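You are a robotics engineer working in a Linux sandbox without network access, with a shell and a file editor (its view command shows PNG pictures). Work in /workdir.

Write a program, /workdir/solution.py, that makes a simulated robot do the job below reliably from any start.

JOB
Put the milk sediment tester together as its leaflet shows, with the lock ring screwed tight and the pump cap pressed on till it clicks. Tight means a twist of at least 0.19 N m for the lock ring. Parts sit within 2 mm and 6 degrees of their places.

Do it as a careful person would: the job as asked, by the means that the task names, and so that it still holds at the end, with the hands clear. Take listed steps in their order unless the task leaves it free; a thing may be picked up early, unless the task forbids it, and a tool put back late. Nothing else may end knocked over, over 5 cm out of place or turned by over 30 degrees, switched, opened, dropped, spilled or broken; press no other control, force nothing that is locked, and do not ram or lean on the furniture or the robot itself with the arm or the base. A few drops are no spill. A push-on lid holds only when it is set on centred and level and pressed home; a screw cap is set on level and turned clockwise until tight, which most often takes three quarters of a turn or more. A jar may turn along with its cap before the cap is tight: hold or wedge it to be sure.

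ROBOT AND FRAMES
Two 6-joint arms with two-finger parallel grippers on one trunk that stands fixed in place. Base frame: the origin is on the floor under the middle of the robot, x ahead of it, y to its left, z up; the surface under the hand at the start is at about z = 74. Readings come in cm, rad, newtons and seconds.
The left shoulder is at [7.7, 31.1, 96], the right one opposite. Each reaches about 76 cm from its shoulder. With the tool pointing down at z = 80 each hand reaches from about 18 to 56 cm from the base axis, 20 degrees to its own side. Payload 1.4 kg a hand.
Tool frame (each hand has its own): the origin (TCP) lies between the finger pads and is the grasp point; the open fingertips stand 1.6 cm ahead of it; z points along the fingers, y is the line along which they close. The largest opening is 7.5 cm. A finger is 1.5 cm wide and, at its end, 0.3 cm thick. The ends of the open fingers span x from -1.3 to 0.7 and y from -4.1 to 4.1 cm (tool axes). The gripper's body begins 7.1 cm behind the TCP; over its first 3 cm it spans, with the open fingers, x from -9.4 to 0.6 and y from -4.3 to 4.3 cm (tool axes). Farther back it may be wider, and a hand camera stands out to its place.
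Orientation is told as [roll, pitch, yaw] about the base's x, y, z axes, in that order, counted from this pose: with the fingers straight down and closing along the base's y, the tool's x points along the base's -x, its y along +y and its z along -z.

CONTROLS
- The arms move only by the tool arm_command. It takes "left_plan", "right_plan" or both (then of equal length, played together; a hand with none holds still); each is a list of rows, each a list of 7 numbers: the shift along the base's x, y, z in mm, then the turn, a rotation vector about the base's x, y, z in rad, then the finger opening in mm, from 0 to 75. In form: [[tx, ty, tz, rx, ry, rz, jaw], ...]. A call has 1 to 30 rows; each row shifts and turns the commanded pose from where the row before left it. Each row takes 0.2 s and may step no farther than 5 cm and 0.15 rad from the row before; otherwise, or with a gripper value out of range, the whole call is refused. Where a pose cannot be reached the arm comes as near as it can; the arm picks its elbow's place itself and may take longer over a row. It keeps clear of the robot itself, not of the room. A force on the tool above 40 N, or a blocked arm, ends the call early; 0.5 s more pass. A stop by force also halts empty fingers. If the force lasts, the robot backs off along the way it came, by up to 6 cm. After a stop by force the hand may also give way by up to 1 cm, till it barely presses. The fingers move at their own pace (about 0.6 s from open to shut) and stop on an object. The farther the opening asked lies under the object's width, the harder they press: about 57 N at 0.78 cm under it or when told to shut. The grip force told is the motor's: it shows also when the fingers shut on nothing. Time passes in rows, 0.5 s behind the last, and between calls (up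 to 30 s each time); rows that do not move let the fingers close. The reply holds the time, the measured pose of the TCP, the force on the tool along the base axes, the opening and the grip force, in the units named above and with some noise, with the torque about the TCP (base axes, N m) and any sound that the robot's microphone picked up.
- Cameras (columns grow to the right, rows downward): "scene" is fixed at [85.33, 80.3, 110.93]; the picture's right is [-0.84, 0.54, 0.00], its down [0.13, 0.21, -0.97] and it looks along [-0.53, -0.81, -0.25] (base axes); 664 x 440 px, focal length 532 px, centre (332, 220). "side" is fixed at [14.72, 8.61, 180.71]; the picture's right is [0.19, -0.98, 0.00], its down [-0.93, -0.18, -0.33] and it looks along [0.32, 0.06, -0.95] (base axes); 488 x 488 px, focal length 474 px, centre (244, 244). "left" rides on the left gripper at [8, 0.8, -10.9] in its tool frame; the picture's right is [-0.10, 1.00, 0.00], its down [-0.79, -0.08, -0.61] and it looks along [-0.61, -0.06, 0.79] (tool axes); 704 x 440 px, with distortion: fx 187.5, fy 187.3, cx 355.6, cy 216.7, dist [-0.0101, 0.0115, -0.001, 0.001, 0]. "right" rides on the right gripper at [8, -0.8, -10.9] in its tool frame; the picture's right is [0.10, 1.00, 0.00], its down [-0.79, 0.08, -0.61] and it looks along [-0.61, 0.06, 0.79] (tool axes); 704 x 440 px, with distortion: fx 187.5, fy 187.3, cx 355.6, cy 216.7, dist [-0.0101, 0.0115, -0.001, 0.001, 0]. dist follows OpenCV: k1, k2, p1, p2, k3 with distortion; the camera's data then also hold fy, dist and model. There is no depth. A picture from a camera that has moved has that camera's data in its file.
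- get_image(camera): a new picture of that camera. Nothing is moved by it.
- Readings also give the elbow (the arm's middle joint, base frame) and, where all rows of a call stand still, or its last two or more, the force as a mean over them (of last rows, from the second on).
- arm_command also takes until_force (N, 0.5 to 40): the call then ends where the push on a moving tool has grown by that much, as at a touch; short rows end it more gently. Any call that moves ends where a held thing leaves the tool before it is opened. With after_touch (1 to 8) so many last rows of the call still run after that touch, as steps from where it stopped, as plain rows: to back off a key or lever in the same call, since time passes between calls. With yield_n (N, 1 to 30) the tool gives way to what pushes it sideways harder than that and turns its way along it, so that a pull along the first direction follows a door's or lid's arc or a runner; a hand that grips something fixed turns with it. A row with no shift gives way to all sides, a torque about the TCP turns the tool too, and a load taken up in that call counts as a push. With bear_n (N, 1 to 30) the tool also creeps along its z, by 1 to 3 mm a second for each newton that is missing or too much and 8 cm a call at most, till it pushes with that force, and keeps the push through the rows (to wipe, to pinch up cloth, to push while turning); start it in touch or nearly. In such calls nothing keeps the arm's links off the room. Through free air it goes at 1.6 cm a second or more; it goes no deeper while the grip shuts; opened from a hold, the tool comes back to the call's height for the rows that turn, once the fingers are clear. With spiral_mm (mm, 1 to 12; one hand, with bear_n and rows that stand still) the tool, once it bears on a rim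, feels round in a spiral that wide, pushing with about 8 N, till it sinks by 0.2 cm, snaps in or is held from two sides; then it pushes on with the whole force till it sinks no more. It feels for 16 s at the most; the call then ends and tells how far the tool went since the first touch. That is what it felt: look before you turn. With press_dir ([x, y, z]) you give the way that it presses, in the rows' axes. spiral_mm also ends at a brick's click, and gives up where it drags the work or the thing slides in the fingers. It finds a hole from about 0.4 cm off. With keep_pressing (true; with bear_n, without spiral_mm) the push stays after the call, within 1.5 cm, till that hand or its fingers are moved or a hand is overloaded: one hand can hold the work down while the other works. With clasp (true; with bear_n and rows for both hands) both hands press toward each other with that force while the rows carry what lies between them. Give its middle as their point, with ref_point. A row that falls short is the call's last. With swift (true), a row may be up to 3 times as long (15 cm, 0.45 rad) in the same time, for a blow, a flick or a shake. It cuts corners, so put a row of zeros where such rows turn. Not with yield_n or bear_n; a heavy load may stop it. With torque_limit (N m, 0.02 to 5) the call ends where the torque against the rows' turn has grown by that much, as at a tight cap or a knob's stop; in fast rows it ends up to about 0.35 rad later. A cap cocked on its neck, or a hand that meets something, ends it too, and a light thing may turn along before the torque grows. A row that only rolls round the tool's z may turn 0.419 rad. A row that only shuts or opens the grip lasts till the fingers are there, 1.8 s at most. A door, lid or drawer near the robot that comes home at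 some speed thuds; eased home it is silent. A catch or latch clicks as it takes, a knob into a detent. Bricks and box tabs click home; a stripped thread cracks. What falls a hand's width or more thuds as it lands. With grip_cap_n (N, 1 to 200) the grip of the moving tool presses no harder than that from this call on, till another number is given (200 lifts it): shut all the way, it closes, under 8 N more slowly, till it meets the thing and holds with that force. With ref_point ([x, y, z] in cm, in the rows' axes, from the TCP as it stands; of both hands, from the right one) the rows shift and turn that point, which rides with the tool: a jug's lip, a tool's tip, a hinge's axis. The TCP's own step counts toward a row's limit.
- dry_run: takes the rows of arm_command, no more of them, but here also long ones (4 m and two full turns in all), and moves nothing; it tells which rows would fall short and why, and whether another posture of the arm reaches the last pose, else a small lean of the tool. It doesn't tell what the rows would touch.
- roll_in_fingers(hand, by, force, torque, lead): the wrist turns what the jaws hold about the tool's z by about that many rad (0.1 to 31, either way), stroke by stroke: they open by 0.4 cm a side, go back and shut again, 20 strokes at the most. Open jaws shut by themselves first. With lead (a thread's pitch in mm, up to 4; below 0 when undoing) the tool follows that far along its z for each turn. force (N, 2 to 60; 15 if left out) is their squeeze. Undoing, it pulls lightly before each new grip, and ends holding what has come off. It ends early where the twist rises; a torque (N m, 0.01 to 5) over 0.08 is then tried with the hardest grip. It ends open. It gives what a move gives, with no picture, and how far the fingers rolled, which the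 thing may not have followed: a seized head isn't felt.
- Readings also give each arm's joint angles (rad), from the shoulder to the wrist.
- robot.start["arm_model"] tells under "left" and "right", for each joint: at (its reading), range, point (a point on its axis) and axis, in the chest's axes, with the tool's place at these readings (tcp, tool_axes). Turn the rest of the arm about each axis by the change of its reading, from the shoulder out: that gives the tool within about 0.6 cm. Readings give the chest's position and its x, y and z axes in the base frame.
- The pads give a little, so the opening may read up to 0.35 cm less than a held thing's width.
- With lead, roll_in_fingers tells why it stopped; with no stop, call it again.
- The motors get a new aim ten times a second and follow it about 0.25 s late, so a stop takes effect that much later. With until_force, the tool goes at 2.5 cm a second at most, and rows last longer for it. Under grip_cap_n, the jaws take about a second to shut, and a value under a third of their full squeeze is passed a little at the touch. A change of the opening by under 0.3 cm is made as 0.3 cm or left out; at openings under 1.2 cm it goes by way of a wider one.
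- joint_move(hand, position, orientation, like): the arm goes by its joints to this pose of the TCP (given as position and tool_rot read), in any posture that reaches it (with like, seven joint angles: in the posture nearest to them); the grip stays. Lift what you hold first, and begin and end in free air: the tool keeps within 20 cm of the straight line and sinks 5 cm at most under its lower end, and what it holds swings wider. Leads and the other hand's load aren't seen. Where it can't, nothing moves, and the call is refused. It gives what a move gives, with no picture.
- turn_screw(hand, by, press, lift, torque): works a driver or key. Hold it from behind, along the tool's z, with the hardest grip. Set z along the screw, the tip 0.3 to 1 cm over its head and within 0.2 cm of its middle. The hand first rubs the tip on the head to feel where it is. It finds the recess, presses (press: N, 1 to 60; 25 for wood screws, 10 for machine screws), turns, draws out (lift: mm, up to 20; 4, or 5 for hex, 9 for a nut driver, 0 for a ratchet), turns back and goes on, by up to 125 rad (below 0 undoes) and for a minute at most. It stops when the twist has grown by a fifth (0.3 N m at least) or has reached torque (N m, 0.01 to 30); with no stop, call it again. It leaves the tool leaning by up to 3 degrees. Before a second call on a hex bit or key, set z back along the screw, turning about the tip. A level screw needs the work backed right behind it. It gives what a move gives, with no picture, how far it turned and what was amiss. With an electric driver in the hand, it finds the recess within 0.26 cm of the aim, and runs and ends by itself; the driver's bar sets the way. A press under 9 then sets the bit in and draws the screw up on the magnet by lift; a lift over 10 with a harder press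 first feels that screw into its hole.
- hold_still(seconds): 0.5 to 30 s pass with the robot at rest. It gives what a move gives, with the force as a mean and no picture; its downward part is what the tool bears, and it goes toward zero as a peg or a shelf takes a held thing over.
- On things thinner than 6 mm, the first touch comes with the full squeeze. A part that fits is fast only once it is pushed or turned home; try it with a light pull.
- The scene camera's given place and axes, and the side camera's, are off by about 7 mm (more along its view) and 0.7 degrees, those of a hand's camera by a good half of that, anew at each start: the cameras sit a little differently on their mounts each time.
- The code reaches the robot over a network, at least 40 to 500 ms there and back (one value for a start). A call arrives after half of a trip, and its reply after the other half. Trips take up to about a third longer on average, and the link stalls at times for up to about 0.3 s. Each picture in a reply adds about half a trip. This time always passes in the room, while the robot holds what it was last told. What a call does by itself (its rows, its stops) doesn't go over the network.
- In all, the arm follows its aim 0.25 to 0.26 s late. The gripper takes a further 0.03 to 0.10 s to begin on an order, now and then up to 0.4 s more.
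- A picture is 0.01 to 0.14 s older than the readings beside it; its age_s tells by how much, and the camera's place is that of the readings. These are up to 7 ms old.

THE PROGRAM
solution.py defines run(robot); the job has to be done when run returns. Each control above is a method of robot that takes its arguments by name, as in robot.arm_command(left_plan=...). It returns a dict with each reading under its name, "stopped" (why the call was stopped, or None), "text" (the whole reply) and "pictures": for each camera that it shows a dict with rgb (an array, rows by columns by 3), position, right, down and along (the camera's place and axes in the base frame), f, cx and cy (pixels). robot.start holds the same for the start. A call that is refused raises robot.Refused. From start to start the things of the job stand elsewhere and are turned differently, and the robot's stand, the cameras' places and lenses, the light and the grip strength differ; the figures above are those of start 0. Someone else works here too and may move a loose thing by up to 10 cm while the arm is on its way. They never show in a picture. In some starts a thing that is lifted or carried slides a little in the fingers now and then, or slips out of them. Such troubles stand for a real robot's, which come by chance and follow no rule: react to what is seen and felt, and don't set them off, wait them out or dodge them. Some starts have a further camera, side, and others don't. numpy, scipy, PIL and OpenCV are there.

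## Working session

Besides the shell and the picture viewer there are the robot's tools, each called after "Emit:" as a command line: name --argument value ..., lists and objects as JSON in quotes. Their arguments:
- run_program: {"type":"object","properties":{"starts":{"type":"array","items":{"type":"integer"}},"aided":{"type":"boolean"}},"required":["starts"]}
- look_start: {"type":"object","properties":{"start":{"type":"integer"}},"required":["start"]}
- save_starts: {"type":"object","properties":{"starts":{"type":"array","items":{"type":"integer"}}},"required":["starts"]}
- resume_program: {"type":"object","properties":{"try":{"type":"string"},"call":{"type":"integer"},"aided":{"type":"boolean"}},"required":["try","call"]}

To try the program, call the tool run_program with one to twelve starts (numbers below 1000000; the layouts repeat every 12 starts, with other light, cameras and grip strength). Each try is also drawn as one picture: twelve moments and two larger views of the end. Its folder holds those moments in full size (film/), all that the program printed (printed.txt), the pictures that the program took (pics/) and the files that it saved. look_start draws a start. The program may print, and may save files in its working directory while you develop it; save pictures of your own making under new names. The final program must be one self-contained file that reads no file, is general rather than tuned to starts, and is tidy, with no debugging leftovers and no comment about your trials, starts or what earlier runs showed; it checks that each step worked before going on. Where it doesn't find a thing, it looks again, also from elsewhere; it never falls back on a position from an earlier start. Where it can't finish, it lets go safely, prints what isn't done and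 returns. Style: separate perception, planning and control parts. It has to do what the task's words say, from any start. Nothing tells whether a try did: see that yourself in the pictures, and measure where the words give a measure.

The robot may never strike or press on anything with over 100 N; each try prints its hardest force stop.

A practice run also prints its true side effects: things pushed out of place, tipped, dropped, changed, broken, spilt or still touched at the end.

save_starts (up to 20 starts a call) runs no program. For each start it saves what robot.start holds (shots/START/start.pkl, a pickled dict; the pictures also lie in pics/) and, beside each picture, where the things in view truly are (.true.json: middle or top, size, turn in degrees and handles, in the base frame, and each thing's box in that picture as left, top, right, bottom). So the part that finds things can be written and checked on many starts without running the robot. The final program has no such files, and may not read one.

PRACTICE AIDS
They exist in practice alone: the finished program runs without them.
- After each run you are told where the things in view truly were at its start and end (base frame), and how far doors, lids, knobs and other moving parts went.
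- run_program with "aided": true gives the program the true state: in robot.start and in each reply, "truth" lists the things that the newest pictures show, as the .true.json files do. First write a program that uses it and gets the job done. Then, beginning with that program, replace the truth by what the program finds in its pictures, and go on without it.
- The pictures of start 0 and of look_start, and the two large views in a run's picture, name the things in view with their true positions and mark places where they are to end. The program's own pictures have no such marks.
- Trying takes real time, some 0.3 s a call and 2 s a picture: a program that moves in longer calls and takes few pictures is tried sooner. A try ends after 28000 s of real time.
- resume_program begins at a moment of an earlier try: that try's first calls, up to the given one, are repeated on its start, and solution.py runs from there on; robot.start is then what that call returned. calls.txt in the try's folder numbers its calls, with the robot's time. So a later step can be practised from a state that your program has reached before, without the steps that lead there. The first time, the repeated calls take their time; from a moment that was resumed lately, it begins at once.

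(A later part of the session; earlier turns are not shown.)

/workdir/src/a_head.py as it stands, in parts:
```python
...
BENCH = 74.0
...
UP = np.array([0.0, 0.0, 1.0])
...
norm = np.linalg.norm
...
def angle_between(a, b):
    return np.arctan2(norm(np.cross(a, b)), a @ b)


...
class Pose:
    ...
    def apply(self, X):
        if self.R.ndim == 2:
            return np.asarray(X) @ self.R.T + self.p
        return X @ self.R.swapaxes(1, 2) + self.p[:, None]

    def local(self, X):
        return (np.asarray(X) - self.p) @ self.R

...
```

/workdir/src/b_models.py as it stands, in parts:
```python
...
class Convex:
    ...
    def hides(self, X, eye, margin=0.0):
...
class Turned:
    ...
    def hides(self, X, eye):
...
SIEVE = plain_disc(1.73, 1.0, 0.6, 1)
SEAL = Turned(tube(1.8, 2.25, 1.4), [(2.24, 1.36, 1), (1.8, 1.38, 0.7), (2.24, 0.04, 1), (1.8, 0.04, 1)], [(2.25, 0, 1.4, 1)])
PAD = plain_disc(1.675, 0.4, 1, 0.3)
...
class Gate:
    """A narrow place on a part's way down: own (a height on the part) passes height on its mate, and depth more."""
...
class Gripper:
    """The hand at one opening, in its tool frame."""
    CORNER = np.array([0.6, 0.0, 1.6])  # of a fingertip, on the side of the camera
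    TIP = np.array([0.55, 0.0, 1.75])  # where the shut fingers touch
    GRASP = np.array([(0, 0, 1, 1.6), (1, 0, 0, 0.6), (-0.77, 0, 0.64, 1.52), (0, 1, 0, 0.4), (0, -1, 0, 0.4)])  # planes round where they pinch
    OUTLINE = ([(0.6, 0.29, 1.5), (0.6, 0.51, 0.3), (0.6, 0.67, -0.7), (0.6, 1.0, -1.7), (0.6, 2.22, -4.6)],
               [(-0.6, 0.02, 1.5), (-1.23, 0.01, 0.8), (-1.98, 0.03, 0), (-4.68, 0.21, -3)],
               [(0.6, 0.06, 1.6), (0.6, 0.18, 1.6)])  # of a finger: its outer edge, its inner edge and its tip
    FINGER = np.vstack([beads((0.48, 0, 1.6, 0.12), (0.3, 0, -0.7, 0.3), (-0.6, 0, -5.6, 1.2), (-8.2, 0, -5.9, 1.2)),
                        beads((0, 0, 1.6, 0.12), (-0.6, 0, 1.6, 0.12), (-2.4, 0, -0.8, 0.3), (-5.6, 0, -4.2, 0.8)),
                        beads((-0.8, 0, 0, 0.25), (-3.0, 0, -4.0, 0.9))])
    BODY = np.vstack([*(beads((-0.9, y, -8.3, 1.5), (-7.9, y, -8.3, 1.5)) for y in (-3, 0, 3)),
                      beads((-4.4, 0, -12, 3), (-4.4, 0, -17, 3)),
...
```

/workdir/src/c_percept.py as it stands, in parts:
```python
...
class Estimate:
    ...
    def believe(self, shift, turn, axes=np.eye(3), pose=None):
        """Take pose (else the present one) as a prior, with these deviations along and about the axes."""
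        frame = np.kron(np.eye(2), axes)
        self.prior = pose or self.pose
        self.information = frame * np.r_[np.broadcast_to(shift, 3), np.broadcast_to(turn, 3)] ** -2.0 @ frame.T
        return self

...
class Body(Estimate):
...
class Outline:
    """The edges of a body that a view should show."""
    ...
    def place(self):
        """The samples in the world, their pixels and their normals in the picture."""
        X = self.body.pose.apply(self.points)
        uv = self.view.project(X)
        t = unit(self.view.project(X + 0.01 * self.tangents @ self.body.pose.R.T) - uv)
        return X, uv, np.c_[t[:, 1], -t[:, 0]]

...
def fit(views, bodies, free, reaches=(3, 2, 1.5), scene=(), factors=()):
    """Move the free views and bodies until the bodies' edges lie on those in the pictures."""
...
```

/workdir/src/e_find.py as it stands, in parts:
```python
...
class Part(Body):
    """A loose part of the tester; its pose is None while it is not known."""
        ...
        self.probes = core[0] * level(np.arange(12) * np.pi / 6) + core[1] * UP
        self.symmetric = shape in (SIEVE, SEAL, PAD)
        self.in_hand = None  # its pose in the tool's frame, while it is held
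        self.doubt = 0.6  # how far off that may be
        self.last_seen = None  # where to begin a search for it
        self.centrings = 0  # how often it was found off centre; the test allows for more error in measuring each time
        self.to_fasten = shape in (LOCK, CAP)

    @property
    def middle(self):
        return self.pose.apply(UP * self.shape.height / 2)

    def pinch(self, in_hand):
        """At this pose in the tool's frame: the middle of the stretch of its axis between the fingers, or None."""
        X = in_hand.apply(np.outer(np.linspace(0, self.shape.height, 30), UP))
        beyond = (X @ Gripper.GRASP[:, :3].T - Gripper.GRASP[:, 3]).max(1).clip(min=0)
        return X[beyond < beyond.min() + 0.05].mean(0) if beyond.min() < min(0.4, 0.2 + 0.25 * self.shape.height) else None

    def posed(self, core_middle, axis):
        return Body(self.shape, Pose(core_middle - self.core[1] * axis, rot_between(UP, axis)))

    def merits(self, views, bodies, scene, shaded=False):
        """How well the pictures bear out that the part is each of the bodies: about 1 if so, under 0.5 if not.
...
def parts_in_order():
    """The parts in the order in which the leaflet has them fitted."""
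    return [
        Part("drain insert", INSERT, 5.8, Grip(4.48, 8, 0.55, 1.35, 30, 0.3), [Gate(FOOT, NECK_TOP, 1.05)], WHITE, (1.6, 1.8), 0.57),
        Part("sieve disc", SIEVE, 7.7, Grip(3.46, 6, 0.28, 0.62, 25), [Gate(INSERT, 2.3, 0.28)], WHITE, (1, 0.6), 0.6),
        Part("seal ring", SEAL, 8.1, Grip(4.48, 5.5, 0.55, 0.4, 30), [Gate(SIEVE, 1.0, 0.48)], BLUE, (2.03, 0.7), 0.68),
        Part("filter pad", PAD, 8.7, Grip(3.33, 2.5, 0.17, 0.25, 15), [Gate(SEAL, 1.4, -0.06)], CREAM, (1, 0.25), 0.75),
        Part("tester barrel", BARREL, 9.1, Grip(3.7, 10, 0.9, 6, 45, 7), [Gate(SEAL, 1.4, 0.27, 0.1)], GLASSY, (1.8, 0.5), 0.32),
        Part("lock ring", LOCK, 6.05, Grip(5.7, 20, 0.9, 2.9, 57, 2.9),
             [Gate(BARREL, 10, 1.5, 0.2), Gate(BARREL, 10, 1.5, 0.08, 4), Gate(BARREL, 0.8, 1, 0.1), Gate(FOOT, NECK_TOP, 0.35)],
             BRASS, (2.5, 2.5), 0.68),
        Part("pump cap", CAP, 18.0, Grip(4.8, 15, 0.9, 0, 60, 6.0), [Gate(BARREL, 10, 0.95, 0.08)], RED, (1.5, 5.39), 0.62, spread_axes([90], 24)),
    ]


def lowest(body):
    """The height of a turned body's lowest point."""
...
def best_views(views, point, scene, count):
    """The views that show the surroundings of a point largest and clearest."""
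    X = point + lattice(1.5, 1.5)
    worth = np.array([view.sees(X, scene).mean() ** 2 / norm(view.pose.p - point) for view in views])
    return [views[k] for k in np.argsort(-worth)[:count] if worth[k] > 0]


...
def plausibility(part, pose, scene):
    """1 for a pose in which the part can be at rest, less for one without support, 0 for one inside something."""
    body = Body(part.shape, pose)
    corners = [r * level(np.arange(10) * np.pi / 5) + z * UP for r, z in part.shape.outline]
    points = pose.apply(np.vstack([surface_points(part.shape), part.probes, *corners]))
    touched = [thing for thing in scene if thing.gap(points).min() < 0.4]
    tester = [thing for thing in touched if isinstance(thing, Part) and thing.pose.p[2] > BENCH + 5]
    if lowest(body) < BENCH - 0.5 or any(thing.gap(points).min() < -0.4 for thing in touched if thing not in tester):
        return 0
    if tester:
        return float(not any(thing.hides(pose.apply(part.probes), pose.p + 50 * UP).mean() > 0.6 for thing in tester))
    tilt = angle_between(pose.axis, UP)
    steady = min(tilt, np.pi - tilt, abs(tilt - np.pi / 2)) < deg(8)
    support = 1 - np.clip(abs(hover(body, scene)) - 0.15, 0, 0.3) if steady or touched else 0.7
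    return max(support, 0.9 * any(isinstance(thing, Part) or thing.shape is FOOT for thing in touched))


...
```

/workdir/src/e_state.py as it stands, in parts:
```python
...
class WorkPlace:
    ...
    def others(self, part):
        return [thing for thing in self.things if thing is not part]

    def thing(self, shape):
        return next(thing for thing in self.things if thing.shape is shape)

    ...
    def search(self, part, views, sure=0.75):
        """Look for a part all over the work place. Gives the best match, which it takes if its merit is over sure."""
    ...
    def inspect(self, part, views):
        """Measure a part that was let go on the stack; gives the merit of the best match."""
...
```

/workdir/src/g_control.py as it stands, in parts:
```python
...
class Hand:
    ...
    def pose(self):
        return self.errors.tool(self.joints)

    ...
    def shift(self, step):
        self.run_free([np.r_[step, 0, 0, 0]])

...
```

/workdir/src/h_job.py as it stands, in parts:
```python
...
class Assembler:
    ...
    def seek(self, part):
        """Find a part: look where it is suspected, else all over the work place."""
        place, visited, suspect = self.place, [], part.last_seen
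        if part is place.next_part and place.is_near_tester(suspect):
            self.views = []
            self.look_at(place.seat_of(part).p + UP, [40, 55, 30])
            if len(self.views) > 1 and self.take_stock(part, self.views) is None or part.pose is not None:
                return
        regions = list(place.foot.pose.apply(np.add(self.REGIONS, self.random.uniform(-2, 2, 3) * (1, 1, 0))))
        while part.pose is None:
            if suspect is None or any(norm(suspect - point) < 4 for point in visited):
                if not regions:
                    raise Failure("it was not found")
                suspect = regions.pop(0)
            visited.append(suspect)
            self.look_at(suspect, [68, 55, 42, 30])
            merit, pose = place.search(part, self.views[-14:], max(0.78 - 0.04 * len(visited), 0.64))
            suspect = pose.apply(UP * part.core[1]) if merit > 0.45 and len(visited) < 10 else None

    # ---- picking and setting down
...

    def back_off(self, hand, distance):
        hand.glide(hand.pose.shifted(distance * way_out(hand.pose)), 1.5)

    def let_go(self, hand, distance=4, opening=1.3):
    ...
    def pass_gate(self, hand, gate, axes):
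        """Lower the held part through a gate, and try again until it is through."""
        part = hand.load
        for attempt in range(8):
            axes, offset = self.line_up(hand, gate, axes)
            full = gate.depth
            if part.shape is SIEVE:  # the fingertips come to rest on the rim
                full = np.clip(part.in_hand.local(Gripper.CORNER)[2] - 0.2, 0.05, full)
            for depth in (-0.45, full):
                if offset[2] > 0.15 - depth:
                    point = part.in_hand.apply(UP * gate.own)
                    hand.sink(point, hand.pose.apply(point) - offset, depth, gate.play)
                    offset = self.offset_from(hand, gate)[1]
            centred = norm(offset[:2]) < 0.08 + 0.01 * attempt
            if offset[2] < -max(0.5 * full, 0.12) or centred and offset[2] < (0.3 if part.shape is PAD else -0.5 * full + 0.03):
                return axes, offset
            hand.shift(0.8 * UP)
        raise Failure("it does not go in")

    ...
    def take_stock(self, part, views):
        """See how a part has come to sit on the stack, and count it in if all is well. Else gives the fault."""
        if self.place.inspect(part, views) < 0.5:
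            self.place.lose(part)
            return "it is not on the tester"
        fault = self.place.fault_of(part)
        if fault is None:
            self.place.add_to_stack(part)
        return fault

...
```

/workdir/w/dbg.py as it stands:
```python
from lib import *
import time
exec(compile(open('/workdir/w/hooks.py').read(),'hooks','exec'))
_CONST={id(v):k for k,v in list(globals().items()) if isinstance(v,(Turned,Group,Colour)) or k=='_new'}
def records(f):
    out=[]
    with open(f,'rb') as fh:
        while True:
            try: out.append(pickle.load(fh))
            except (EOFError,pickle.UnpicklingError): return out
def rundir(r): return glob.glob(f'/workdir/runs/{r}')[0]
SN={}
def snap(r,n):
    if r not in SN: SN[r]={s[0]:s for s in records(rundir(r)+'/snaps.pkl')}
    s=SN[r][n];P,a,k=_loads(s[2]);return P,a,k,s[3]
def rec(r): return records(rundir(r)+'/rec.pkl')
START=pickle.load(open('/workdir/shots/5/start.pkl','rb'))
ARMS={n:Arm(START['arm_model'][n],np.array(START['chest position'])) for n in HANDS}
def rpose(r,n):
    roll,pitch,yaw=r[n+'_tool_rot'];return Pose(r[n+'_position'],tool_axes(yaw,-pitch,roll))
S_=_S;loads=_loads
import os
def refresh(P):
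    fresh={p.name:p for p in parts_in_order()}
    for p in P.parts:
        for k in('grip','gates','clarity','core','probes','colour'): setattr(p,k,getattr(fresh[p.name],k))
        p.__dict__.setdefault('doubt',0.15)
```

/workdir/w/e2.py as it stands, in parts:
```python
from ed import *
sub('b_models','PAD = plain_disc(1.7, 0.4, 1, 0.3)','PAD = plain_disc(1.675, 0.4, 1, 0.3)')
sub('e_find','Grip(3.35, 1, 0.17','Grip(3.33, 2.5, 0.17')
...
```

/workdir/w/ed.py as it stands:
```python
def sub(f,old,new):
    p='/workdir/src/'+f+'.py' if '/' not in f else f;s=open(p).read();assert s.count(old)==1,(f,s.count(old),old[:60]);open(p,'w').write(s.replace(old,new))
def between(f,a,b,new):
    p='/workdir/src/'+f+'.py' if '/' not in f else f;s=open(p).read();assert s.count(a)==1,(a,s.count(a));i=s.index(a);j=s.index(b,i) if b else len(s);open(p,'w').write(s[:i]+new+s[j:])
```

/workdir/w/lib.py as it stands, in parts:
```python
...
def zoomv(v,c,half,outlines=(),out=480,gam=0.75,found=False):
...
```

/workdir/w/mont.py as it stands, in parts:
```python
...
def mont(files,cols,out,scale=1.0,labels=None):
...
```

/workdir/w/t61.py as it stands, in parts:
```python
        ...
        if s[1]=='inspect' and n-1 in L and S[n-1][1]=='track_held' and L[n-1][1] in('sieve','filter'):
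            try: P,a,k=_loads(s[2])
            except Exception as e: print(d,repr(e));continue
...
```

```bash
cd /workdir/w; export OMP_NUM_THREADS=1 OPENBLAS_NUM_THREADS=1; sed -i 's/=_loads(/=loads(/' t61.py; python t61.py
```

```text
031_start0 sieve tilt 31 corner [ 0.7 -1.2  4.6] bottom over rim -4.3 corner over rim 0.3 on opening [ 0.1 -0.1 -1.1] then [ 1.  -0.1  0. ]
031_start0 filter tilt 32 corner [-3.5  0.6 -1.1] bottom over rim 1.2 corner over rim 0.1 on opening [0.5 0.5 0.1] then [-1.2 -0.6 -0.4]
031_start3 sieve tilt 27 corner [-3.  -1.   2.7] bottom over rim -1.9 corner over rim 0.8 on opening [0.  0.1 0.3] then [ 0.5 -0.6  0.4]
031_start3 filter tilt 32 corner [-1.6 -1.2 -0.7] bottom over rim 2.2 corner over rim 1.5 on opening [-2.  -1.1 -0.5] then [-1.3 -1.2  0. ]
031_start4 sieve tilt 29 corner [-1.  -0.8  4.9] bottom over rim -3.5 corner over rim 1.4 on opening [0.1 0.1 0. ] then [0.3 0.2 0.5]
031_start4 filter tilt 20 corner [-1.5 -2.3  0.7] bottom over rim 0.9 corner over rim 1.6 on opening [ 0.4  0.4 -0.4] then [-1.  -0.3  0.3]
031_start5 sieve tilt 25 corner [-1.  -0.9  3.1] bottom over rim -2.1 corner over rim 1.0 on opening [1.  0.9 0.2] then [ 1.3 -0.7  0.5]
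031_start5 filter tilt 34 corner [-0.   1.5  1.2] bottom over rim 0.8 corner over rim 2.0 on opening [ 0.9  0.9 -1.2] then [ 0.1 -1.   0.5]
032_start1 sieve tilt 19 corner [-3.6 -0.3  5.9] bottom over rim -2.9 corner over rim 3.0 on opening [-0.3 -0.2  0. ] then [ 0.1 -0.5 -0.2]
032_start4 sieve tilt 26 corner [-2.1 -1.7  7.1] bottom over rim -3.3 corner over rim 3.8 on opening [ 0.3 -0.1 -0.4] then [-0.6 -1.1  0.9]
032_start4 filter tilt 24 corner [-2.9 -2.5 -0. ] bottom over rim 1.2 corner over rim 1.2 on opening [-0.2  0.3 -0.1] then [-2.  -0.1  0.1]
032_start6 sieve tilt 40 corner [-1.7  1.7  5.8] bottom over rim -3.2 corner over rim 2.6 on opening [ 0.2 -0.7 -1. ] then [1.1 0.  0.2]
036_start1 filter tilt 21 corner [-0.9 -0.7  0.3] bottom over rim 0.6 corner over rim 0.9 on opening [-0.3  0.3  0.1] then [-1.  -2.7  3.2]
037_start1 sieve tilt 29 corner [-3.2 -0.6  4.9] bottom over rim -4.1 corner over rim 0.8 on opening [ 0.3  0.3 -0.5] then [ 0.4 -0.8  0.2]
037_start1 filter tilt 22 corner [-2.2 -2.1 -1.6] bottom over rim 2.9 corner over rim 1.3 on opening [ 0.4 -0.2  0.4] then [ 1.6 -0.6 -0.2]
037_start2 sieve tilt 34 corner [0.6 2.4 1.8] bottom over rim -0.8 corner over rim 1.0 on opening [-0.5 -0.2 -0.1] then [-0.2 -0.4  0.6]
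037_start2 filter tilt 32 corner [-2.7  2.   2.7] bottom over rim -0.9 corner over rim 1.8 on opening [0.5 0.3 0.1] then [ 0.4 -3.1  1.8]
037_start4 sieve tilt 29 corner [-1.7 -1.6  5.2] bottom over rim -3.8 corner over rim 1.4 on opening [ 0.   0.1 -0.4] then [-0.1 -0.4  0.4]
037_start7 sieve tilt 41 corner [-1.2  0.9  5.1] bottom over rim -3.0 corner over rim 2.1 on opening [ 0.3 -0.5 -0.8] then [ 1.3 -0.5  0.6]
037_start7 filter tilt 23 corner [-1.2 -1.2  1.2] bottom over rim -0.2 corner over rim 1.0 on opening [0.3 0.2 0.4] then [ 0.6 -1.4  0.1]
043_start134 sieve tilt 44 corner [-1.8  0.2  3.4] bottom over rim -0.7 corner over rim 2.7 on opening [ 0.3 -0.5  0.8] then [0.  0.6 0. ]
043_start134 filter tilt 30 corner [1.3 1.1 1.5] bottom over rim 0.0 corner over rim 1.5 on opening [1.5 0.  1.8] then [ 2.1 -4.7  4.5]
043_start136 sieve tilt 24 corner [-1.7 -1.5  4.9] bottom over rim -2.9 corner over rim 2.0 on opening [0.8 0.1 0.8] then [-0.6  0.3  0.5]
043_start136 filter tilt 20 corner [-3.2 -2.5  0.9] bottom over rim 0.5 corner over rim 1.4 on opening [-0.1  0.1 -0.1] then [-1.5  0.2  0.3]
043_start138 sieve tilt 18 corner [-1.8 -1.5  7. ] bottom over rim -3.1 corner over rim 3.9 on opening [-0.1  0.1 -0.1] then [-0.9  0.4  0. ]
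043_start140 sieve tilt 57 corner [ 2.7 -1.3  6.7] bottom over rim -3.4 corner over rim 3.3 on opening [ 1.8 -0.9  2.1] then [ 0.1 -0.3  0.5]
043_start140 filter tilt 31 corner [-0.2 -0.1  1.3] bottom over rim -0.4 corner over rim 0.9 on opening [0.  0.2 0.8] then [ 0.1 -0.5 -0. ]
043_start141 sieve tilt 29 corner [-5.2  2.   7.5] bottom over rim -3.4 corner over rim 4.1 on opening [-0.9  0.3 -3. ] then [ 1.2 -0.1  0.3]
043_start141 filter tilt 31 corner [-0.1 -0.4  0.5] bottom over rim 0.6 corner over rim 1.1 on opening [0.4 0.5 0. ] then [1.8 0.8 0.1]
043_start142 sieve tilt 23 corner [-1.5  0.6  6.2] bottom over rim -2.9 corner over rim 3.3 on opening [-0.9  1.5 -3.7] then [0.7 0.4 0.1]
043_start142 filter tilt 26 corner [-2.4  1.4  1.7] bottom over rim 0.6 corner over rim 2.3 on opening [0.2 0.2 0. ] then [ 0.8 -1.1  0.1]
```

```bash
cd /workdir/w; export OMP_NUM_THREADS=1 OPENBLAS_NUM_THREADS=1; cat t51.py; cat t25.py; cut -c1-200 ../runs/043_start142/log.txt | sed -n 8,50p
```

```text
from dbg import *
R=sys.argv[1];ims=[]
P,a,k,T=snap(R,13);part,views=a[:2];refresh(P);P.search(part,views);good=part.pose
for n in map(int,sys.argv[2:]):
    P,a,k,T=snap(R,n);part,views=a[:2];refresh(P)
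    m,pose=P.search(part,views);sc=[t for t in P.others(part)]+[P.leaflet]
    near=best_views(views,pose.p,sc,6)
    for nm,ps in(('found',pose),('good',good)):
        b=Body(part.shape,ps)
        if nm=='good': fit(near,[b],[b.believe(.5,.1)],(3,2,1.5),sc)
        print(n,nm,'%.2f'%m,b.pose.p,b.pose.axis,'raw %.2f'%part.merits(near,[b],sc)[0],'plaus %.2f'%plausibility(part,b.pose,sc),'hover %.2f'%hover(b,sc),np.round([part.merits([v],[b],sc)[0] for v in near],2),np.round([norm(v.pose.p-pose.p) for v in near]))
    b=Body(part.shape,pose)
    for v in near[:4]: ims.append(zoomv(v,pose.p,3.5,[Outline(v,b,sc)],300))
mont(ims,4,'a.png')
from dbg import *
# show snapshots: run n1 n2 ...   (each view plain and with overlay)
ims=[];half=float(os.environ.get('H',0));size=int(os.environ.get('S',300))
for n in map(int,sys.argv[2:]):
    P,a,k,T=snap(sys.argv[1],n);name=SN[sys.argv[1]][n][1];part,views=a[:2];refresh(P)
    r=getattr(P,name)(*a,**k);sc=P.others(part)
    t=T.get(part.name)
    if part.pose is None: part.pose=r[1]
    print(n,name,r if name!='search' else r[0],'edges %.2f n=%.0f'%agreement(views,part,sc),'colour %.2f'%part.colour.votes(views,part.pose.apply(part.probes),sc,True).mean(),t and (part.middle-t['centre'])*10,t and t['tilt'])
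    for v in views[:2]:
        o=[Outline(v,b,P.things) for b in P.things]
        for oo in ((),o): ims.append(zoomv(v,part.middle,half or max(3.5,part.shape.height*.7),oo,size))
mont(ims,min(len(ims),4),'a.png')
[46 75s] ==== checkpoint drain
[53 119s] #8 search sieve disc 14 1.01 [48.67 13.75 76.01]  est-true [ 0.1 -0.4 -0.6] tilt 48/49
[53 119s] ==== checkpoint drain
[53 119s] PLAN drain insert cost 0.0 left hd -41 tilt 29 stage None
[59 140s] #9 track drain insert False -0.00  est-true [-24.7 -58.4   0.9] tilt 1/0
[60 143s] drain insert: it is no longer where it was seen
[60 143s] ==== checkpoint drain
[69 164s] #10 search drain insert 2 1.35 [35.2  13.01 73.92]  est-true [ 0.1  0.8 -0.3] tilt 1/0
[69 164s] ==== checkpoint drain
[69 164s] PLAN drain insert cost 0.0 right hd 49 tilt 31 stage None
[74 173s] #11 track drain insert True 1.23  est-true [ 0.9 -0.   0.7] tilt 0/0
[78 178s] #12 track drain insert True 1.11  est-true [1.  0.  0.7] tilt 0/0
[81 182s] #13 track drain insert True 0.92  est-true [1.5 0.9 0.4] tilt 0/0
[83 187s] shut right 4.45
[85 189s] #14 held drain  0.69 off [-167.7  124.8  -34.9] tilt 1.1/1  est-true [-0.4 -1.3  1.3] tilt 1/1 in hand [1.29 0.01 2.73]
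[93 200s] #15 held drain  0.78 off [ 1.1  4.  44.6] tilt 0.7/1 true off [ 1.   4.  44.5] in hand [ 1.34 -0.    2.64]
[96 204s] #16 held drain  0.77 off [-0.4  0.8 44.5] tilt 0.2/1 true off [-1.   1.  44.5] in hand [ 1.37 -0.01  2.62]
[104 213s] #17 held drain  0.81 off [ 0.6 -0.8 16.4] tilt 0.6/1 true off [ 0.  -1.  16.5] in hand [1.36 0.02 2.63]
[119 230s] #18 held drain  0.87 off [0.4 0.7 0.6] tilt 0.6/1 true off [0.  0.  0.5] in hand [1.33 0.05 2.67]
[125 238s] #19 held drain  1.18 off [ 0.2 -0.1  0. ] tilt 0.6/0 true off [ 0.   0.  -0.5] in hand [1.33 0.05 2.67]
[125 238s] ==== checkpoint sieve
[125 238s] PLAN sieve disc cost 3.3 right hd -201 tilt 32 stage None
[132 254s] #20 track sieve disc True 0.77  est-true [ 0.   0.  -1.1] tilt 50/49
[136 260s] #21 track sieve disc True 0.75  est-true [-0.2 -0.  -0.8] tilt 50/49
[140 265s] #22 track sieve disc True 0.91  est-true [-0.3  0.2 -1.2] tilt 49/49
[142 269s] shut right 3.41
[143 272s] STOP stopped in row 7 (right hand): the held thing left the tool; the commanded pose is now the
[143 272s] sieve disc: it slipped out of the fingers
[143 272s] ==== checkpoint sieve
[156 306s] #23 search sieve disc 2 0.93 [47.93 13.28 75.12]  est-true [-0.8 -3.4 -6. ] tilt 16/35
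[156 306s] ==== checkpoint sieve
[156 306s] PLAN sieve disc cost 0.1 left hd -31 tilt 46 stage None
[162 322s] #24 track sieve disc True 0.52  est-true [-2.2  0.8 -4.2] tilt 19/35
[165 326s] #25 track sieve disc False 0.45  est-true [-2.2  0.8 -4.2] tilt 19/35
[166 329s] sieve disc: it is no longer where it was seen
[166 329s] ==== checkpoint sieve
[175 350s] #26 search sieve disc 2 1.14 [48.11 13.78 75.6 ]  est-true [-0.5  0.1 -1.7] tilt 32/35
[175 350s] ==== checkpoint sieve
[175 350s] PLAN sieve disc cost 1.3 left hd -19 tilt 54 stage None
[181 366s] #27 track sieve disc True 0.73  est-true [-1.3  0.4  0. ] tilt 34/35
[184 370s] #28 track sieve disc True 1.02  est-true [ 0.4  0.1 -0.3] tilt 34/35
[187 374s] #29 track sieve disc True 1.10  est-true [ 2.6 -0.8 -0.5] tilt 36/35
[189 379s] shut left 3.41
```

```bash
cd /workdir/w; export OMP_NUM_THREADS=1 OPENBLAS_NUM_THREADS=1; python - <<'E'
from ed import *
sub('h_job','''            full = gate.depth
            if part.shape is SIEVE:  # the fingertips come to rest on the rim
                full = np.clip(part.in_hand.local(Gripper.CORNER)[2] - 0.2, 0.05, full)
            for depth in (-0.45, full):''','''            full = min(gate.depth, part.room_under_fingers if part.shape in (SIEVE, PAD) else np.inf)
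            for depth in (min(-0.45, full - 0.25), full):''')
sub('h_job','''centred and offset[2] < (0.3 if part.shape is PAD else -0.5 * full + 0.03):''','''centred and offset[2] < 0.15 - full:''')
sub('h_job','''    def back_off(self, hand, distance):
''','''    def back_off(self, hand, distance):
        hand.shift(UP)  # takes up the joints' friction, which would keep the hand down while it begins to move sideways
''')
sub('h_job','''            suspect = pose.apply(UP * part.core[1]) if merit > 0.45 and len(visited) < 10 else None
''','''            suspect = pose.apply(UP * part.core[1]) if merit > 0.45 and len(visited) < 12 else None
            if merit < 0.9 and suspect is not None and all(norm(suspect - point) >= 4 for point in visited):
                part.pose = None  # a fair match that was seen only from afar needs a closer look
''')
sub('e_find','''    def pinch(self, in_hand):''','''    @property
    def room_under_fingers(self):
        """How far the held part can sink into an opening before the fingertips come to its rim."""
        return self.in_hand.local(Gripper.REACH)[:, 2].min()

    def pinch(self, in_hand):''')
sub('b_models','''    GRASP = np''','''    REACH = np.array([(0.92, 0, 1.68), (-0.9, 0, 1.68)])  # the fingertips' corners, with a margin
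    GRASP = np''')
sub('e_find','[Gate(SEAL, 1.4, -0.06)]','[Gate(SEAL, 1.4, 0.1)]')
sub('e_find','''    if tester:
        return float(not any(thing.hides(pose.apply(part.probes), pose.p + 50 * UP).mean() > 0.6 for thing in tester))
''','''    if tester:
        sunk = norm((pose.p - tester[0].pose.p)[:2]) < 1.5 and lowest(body) < BENCH + part.seat - 0.3
        return float(not sunk and all(thing.hides(pose.apply(part.probes), pose.p + 50 * UP).mean() <= 0.6 for thing in tester))
''')
sub('h_job','self.place.inspect(part, views) < 0.5','self.place.inspect(part, views) < 0.55')
E
cat > t62.py <<'E'
from dbg import *
import dbg
R=sys.argv[1]
for n in map(int,sys.argv[2:]):
    P,a,k,T=snap(R,n);part,views=a[:2];refresh(P)
    f=Part.matches;rows=[]
    def g(s,near,poses,shifts,scene,*a,**k):
        r=f(s,near,poses,shifts,scene,*a,**k)
        if r:
            m,p=max(r,key=lambda x:x[0]*plausibility(s,x[1],scene));print('  %.2f pl %.2f'%(m,plausibility(s,p,scene)),p.p,'tilt %.0f'%np.degrees(angle_between(p.axis,UP)),len(poses),len(shifts),np.round([norm(v.pose.p-p.p) for v in near]),np.round([s.merits([v],[Body(s.shape,p)],scene)[0] for v in near],2))
        return r
    Part.matches=g;t=time.time();m,pose=P.search(part,views);Part.matches=f
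    print(n,m,pose and pose.p,T[part.name]['centre'],'%.0fs'%(time.time()-t))
E
python t62.py 043_start134 8 21 29 32
```

```text
  0.55 pl 1.00 [49.72  8.93 74.94] tilt 12 97 1225 [20. 20. 34. 33. 38. 40.] [0.22 0.43 0.7  0.46 0.75 0.66]
  0.64 pl 0.00 [37.91 20.7  74.06] tilt 1 1 625 [29. 30. 34. 35. 36. 31.] [0.52 0.41 0.49 0.68 0.63 0.24]
  0.31 pl 0.90 [55.52  0.81 74.66] tilt 6 1 625 [19. 25. 39. 40. 49. 41.] [ 0.43  0.3   0.29  0.37  0.09 -0.13]
  0.18 pl 1.00 [ 56.05 -10.47  74.92] tilt 2 1 625 [37. 39. 43. 44. 48. 50.] [ 0.22  0.03 -0.04  0.13  0.25  0.31]
  0.57 pl 1.00 [57.56 -3.87 74.99] tilt 7 1 625 [29. 54. 43. 42. 55. 56.] [0.69 0.41 0.29 0.14 0.32 0.43]
  0.23 pl 0.86 [31.7  28.92 73.83] tilt 4 1 625 [33. 33. 36. 39. 49. 53.] [ 0.19  0.38 -0.04  0.15  0.29  0.22]
  0.16 pl 1.00 [43.78 28.97 74.04] tilt 3 1 625 [29. 34. 36. 38. 40. 38.] [0.08 0.21 0.09 0.19 0.09 0.16]
  0.23 pl 1.00 [46.14 -0.07 74.81] tilt 2 1 625 [20. 33. 34. 35. 34. 37.] [-0.1   0.16  0.4   0.49  0.07  0.37]
  0.49 pl 0.00 [ 66.58 -15.3   73.92] tilt 5 1 625 [45. 50. 52. 54. 56. 67.] [0.68 0.21 0.3  0.48 0.31 0.12]
  0.13 pl 0.00 [39.47 20.48 74.01] tilt 2 1 625 [31. 30. 34. 35. 37. 44.] [ 0.    0.13  0.   -0.04  0.17  0.  ]
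  0.78 pl 0.00 [66.15  6.97 73.72] tilt 1 1 625 [30. 46. 47. 51. 51. 58.] [0.48 0.59 0.63 0.67 0.43 0.46]
  0.28 pl 0.00 [38.27 20.61 75.02] tilt 22 97 169 [29. 30. 33. 34. 35. 30.] [-0.07  0.09  0.07  0.14  0.38  0.65]
  0.34 pl 1.00 [53.15  0.6  76.59] tilt 74 97 169 [17. 23. 36. 37. 47. 38.] [0.47 0.18 0.55 0.14 0.15 0.07]
  0.63 pl 0.00 [50.05  9.55 74.57] tilt 13 97 343 [20. 20. 34. 33. 38. 41.] [0.23 0.47 0.88 0.77 0.8  0.49]
  0.47 pl 0.00 [39.51 20.94 75.17] tilt 23 97 343 [29. 30. 34. 35. 36. 29.] [0.24 0.15 0.36 0.26 0.3  0.53]
  0.36 pl 0.96 [54.03  1.06 75.39] tilt 66 97 343 [18. 24. 38. 38. 48. 39.] [ 0.05  0.68  0.35  0.53  0.38 -0.04]
  0.75 pl 0.99 [58.47 -4.6  74.27] tilt 14 24 729 [30. 55. 58. 43. 45. 57.] [0.85 0.53 0.66 0.1  0.28 0.47]
8 0.7409402558796145 [58.47 -4.6  74.27] [51.7, 9.2, 76.4] 24s
  0.41 pl 1.00 [53.96 -8.76 79.82] tilt 59 97 1225 [23. 19. 20. 18.] [0.85 0.44 0.17 0.21]
  0.61 pl 1.00 [50.92  9.12 76.1 ] tilt 49 97 1225 [33. 31.] [0.46 0.7 ]
  0.03 pl 0.00 [ 67.93 -34.12  73.96] tilt 1 1 625 [35. 48. 52.] [-0.01  0.18 -0.09]
  0.54 pl 0.00 [66.54  4.47 73.86] tilt 1 1 625 [18. 29. 30. 37.] [0.53 0.39 0.5  0.25]
  0.07 pl 0.00 [53.43 -3.79 78.48] tilt 0 1 625 [23. 21. 16. 21.] [ 0.   -0.29  0.18  0.21]
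  0.18 pl 0.91 [42.67 24.54 73.84] tilt 3 1 625 [47.] [0.18]
  0.55 pl 0.00 [66.16  7.04 74.08] tilt 4 1 625 [17. 30. 30. 38.] [0.52 0.54 0.32 0.52]
  0.15 pl 1.00 [43.64 30.83 73.92] tilt 2 1 625 [52.] [0.15]
  0.32 pl 0.90 [58.88 -4.7  74.78] tilt 0 1 625 [19. 23. 27. 27.] [0.39 0.18 0.32 0.26]
  0.16 pl 0.00 [ 68.42 -18.09  73.93] tilt 0 1 625 [31. 34. 40. 24.] [ 0.22 -0.01  0.07  0.  ]
  0.10 pl 1.00 [41.75 33.8  74.07] tilt 2 1 625 [55.] [0.1]
  0.25 pl 0.98 [ 68.91 -41.87  73.93] tilt 4 1 625 [56. 58. 40.] [0.3  0.1  0.25]
  0.00 pl 0.00 [ 70.82 -32.83  75.67] tilt 75 97 169 [36. 48. 51.] [0. 0. 0.]
  0.47 pl 0.00 [66.75  5.93 74.41] tilt 17 97 169 [17. 29. 30. 38.] [0.43 0.37 0.38 0.2 ]
  1.05 pl 0.00 [51.59 -4.97 80.7 ] tilt 3 97 343 [20. 20. 16. 19.] [0.96 0.87 1.13 0.39]
  0.57 pl 0.00 [49.53  8.02 75.36] tilt 32 97 343 [32. 31.] [0.57 0.47]
  0.49 pl 0.70 [ 69.9  -33.23  83.03] tilt 74 97 343 [32. 47. 49.] [0.62 0.19 0.33]
  0.46 pl 0.00 [68.32  6.42 79.07] tilt 45 97 343 [16. 27. 28. 37.] [0.42 0.58 0.35 0.2 ]
  0.66 pl 1.00 [50.82  9.02 75.96] tilt 52 24 729 [31. 33.] [0.68 0.58]
21 0.6630105220855309 [50.82  9.02 75.96] [51.7, 9.2, 76.4] 14s
  0.21 pl 0.00 [53.47 -6.56 79.83] tilt 59 97 1225 [15. 16. 21. 20.] [0.17 0.03 0.   0.25]
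  0.42 pl 1.00 [50.22  8.72 76.17] tilt 60 97 1225 [32. 18.] [0.38 0.42]
  0.50 pl 1.00 [ 39.94 -33.79  74.18] tilt 6 1 625 [37. 42. 45.] [0.59 0.26 0.42]
  0.63 pl 0.70 [ 55.12 -36.12  74.02] tilt 13 1 625 [43. 48.] [0.61 0.53]
  0.32 pl 1.00 [ 32.51 -39.05  73.9 ] tilt 1 1 625 [43. 51. 50.] [0.33 0.33 0.16]
  0.39 pl 0.00 [51.3  -5.58 78.44] tilt 1 1 625 [16. 16. 21. 21.] [0.   0.5  0.26 0.  ]
  0.43 pl 1.00 [56.39  3.61 74.1 ] tilt 2 1 625 [23. 23. 31.] [0.16 0.49 0.78]
  0.31 pl 1.00 [ 55.02 -34.22  74.  ] tilt 4 1 625 [41. 47.] [0.27 0.31]
  0.31 pl 1.00 [ 42.09 -39.01  73.93] tilt 2 1 625 [47. 50. 42.] [0.37 0.24 0.19]
  0.56 pl 0.00 [66.29  1.48 74.05] tilt 4 1 625 [29. 30. 35.] [0.66 0.52 0.17]
  0.48 pl 0.00 [ 67.29 -17.13  74.03] tilt 2 1 625 [30. 33. 38.] [0.55 0.36 0.24]
  0.01 pl 1.00 [ 54.35 -28.77  73.99] tilt 0 1 625 [36. 42.] [0.02 0.  ]
  0.50 pl 1.00 [ 39.94 -33.79  74.18] tilt 6 97 169 [37. 42. 45.] [0.59 0.26 0.42]
  0.87 pl 0.70 [ 56.49 -35.72  74.45] tilt 24 97 169 [42. 48.] [0.88 0.69]
  0.53 pl 1.00 [51.38 -4.79 81.55] tilt 1 97 343 [13. 13. 18. 19.] [0.67 0.   0.4  0.54]
  0.31 pl 1.00 [50.24  7.52 77.07] tilt 33 97 343 [31. 17.] [0.09 0.42]
  0.28 pl 0.90 [ 40.12 -31.98  83.4 ] tilt 74 97 343 [32. 38. 40.] [0.18 0.43 0.16]
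  0.70 pl 0.70 [ 55.31 -37.03  74.13] tilt 21 97 343 [43. 49.] [0.59 0.76]
  0.86 pl 0.70 [ 56.06 -36.11  74.28] tilt 24 24 729 [43. 48.] [0.87 0.65]
29 0.6112242333087149 [ 56.49 -35.72  74.45] [51.7, 9.2, 76.4] 14s
  0.17 pl 0.00 [53.92 -4.25 79.73] tilt 59 97 1225 [21. 20. 21. 22.] [0.11 0.23 0.09 0.05]
  0.80 pl 1.00 [50.99  9.2  75.89] tilt 49 97 1225 [24. 31. 33.] [0.99 0.69 0.52]
  0.58 pl 0.00 [51.63 -5.75 78.7 ] tilt 5 1 625 [21. 21. 21. 21.] [0.7  0.39 0.   0.  ]
  0.22 pl 0.94 [ 38.76 -36.64  74.02] tilt 7 1 625 [48. 48.] [0.1  0.26]
  0.51 pl 0.98 [ 39.92 -34.23  74.  ] tilt 6 1 625 [46. 46.] [0.44 0.48]
  0.18 pl 1.00 [ 41.21 -29.37  74.03] tilt 1 1 625 [42. 42.] [0.12 0.23]
  0.65 pl 0.00 [66.22  7.21 73.95] tilt 1 1 625 [30. 35. 38.] [0.59 0.52 0.48]
  0.20 pl 0.00 [ 68.43 -15.45  74.  ] tilt 0 1 625 [31. 34. 39.] [0.07 0.15 0.04]
  0.66 pl 0.00 [66.28  7.28 73.9 ] tilt 1 1 625 [30. 35. 39.] [0.62 0.5  0.49]
  0.23 pl 1.00 [ 53.72 -10.83  74.96] tilt 2 1 625 [24. 22. 27. 28.] [ 0.19  0.53 -0.41  0.  ]
  0.27 pl 1.00 [ 63.2  -39.1   73.94] tilt 2 1 625 [49. 54.] [0.36 0.08]
  0.63 pl 0.00 [53.9  -1.87 74.92] tilt 2 1 625 [24. 26. 23. 26.] [0.54 0.   0.6  0.  ]
  0.44 pl 0.00 [53.05 -3.93 79.95] tilt 53 97 169 [20. 21. 20. 20.] [0.34 0.   0.55 0.06]
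  0.34 pl 1.00 [ 38.86 -38.14  75.23] tilt 45 97 169 [49. 49.] [0.28 0.32]
  1.05 pl 0.00 [51.63 -4.95 80.71] tilt 11 97 343 [19. 19. 19. 20.] [0.85 0.86 0.95 0.94]
  0.47 pl 0.99 [50.47  8.68 75.76] tilt 32 97 343 [24. 31. 32.] [0.26 0.5  0.59]
  0.69 pl 0.00 [52.61 -5.03 80.73] tilt 29 97 343 [19. 20. 19. 20.] [0.62 0.39 0.49 0.59]
  0.29 pl 0.00 [ 39.08 -37.48  72.95] tilt 30 97 343 [49. 50.] [0.28 0.15]
  0.80 pl 1.00 [50.98  9.2  75.91] tilt 50 24 729 [24. 31. 33.] [0.98 0.7  0.54]
32 0.8031619721919585 [50.98  9.2  75.91] [51.7, 9.2, 76.4] 17s
```

```bash
cd /workdir/w; export OMP_NUM_THREADS=1 OPENBLAS_NUM_THREADS=1; sed -i 's/snap(R,13)/snap(R,int(os.environ.get("G",13)))/' t51.py; G=32 python t51.py 043_start134 8
```

```text
8 found 0.74 [58.47 -4.6  74.27] [-0.2  -0.14  0.97] raw 0.75 plaus 0.99 hover -0.16 [0.85 0.66 0.53 0.28 0.47 0.1 ] [30. 58. 55. 45. 57. 43.]
8 good 0.74 [50.89  9.17 76.15] [0.75 0.13 0.64] raw 0.55 plaus 1.00 hover 0.14 [0.59 0.43 0.23 0.6  0.46 0.45] [30. 58. 55. 45. 57. 43.]
```

View /workdir/w/a.png

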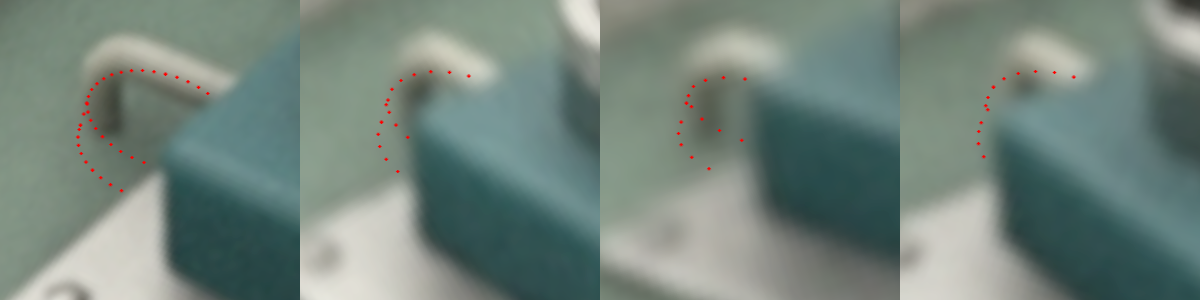

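```bash
cd /workdir/w; export OMP_NUM_THREADS=1 OPENBLAS_NUM_THREADS=1; cat > t63.py <<'E'
from dbg import *
R=sys.argv[1];ims=[]
P,a,k,T=snap(R,int(sys.argv[2]));part,views=a[:2];refresh(P);P.search(part,views);good=part.pose
P,a,k,T=snap(R,int(sys.argv[3]));part,views=a[:2];refresh(P);sc=[t for t in P.others(part)]+[P.leaflet]
near=best_views(views,good.p,sc,6);b=Body(part.shape,good)
fit(near,[b],[b.believe(.5,.1)],(3,2,1.5),sc)
print(b.pose.p,b.pose.axis,'raw %.2f'%part.merits(near,[b],sc)[0],np.round([part.merits([v],[b],sc)[0] for v in near],2),np.round([norm(v.pose.p-good.p) for v in near]))
for oo in (0,1):
    for v in near[:4]: ims.append(zoomv(v,good.p,3.5,[Outline(v,x,sc) for x in (b,P.tray)] if oo else (),300))
mont(ims,4,'a.png')
E
python t63.py 043_start134 32 8
```

```text
[50.93  9.12 76.08] [0.76 0.14 0.64] raw 0.72 [1.01 0.59 0.58 0.44 0.37 0.56] [19. 19. 33. 34. 38. 40.]
```

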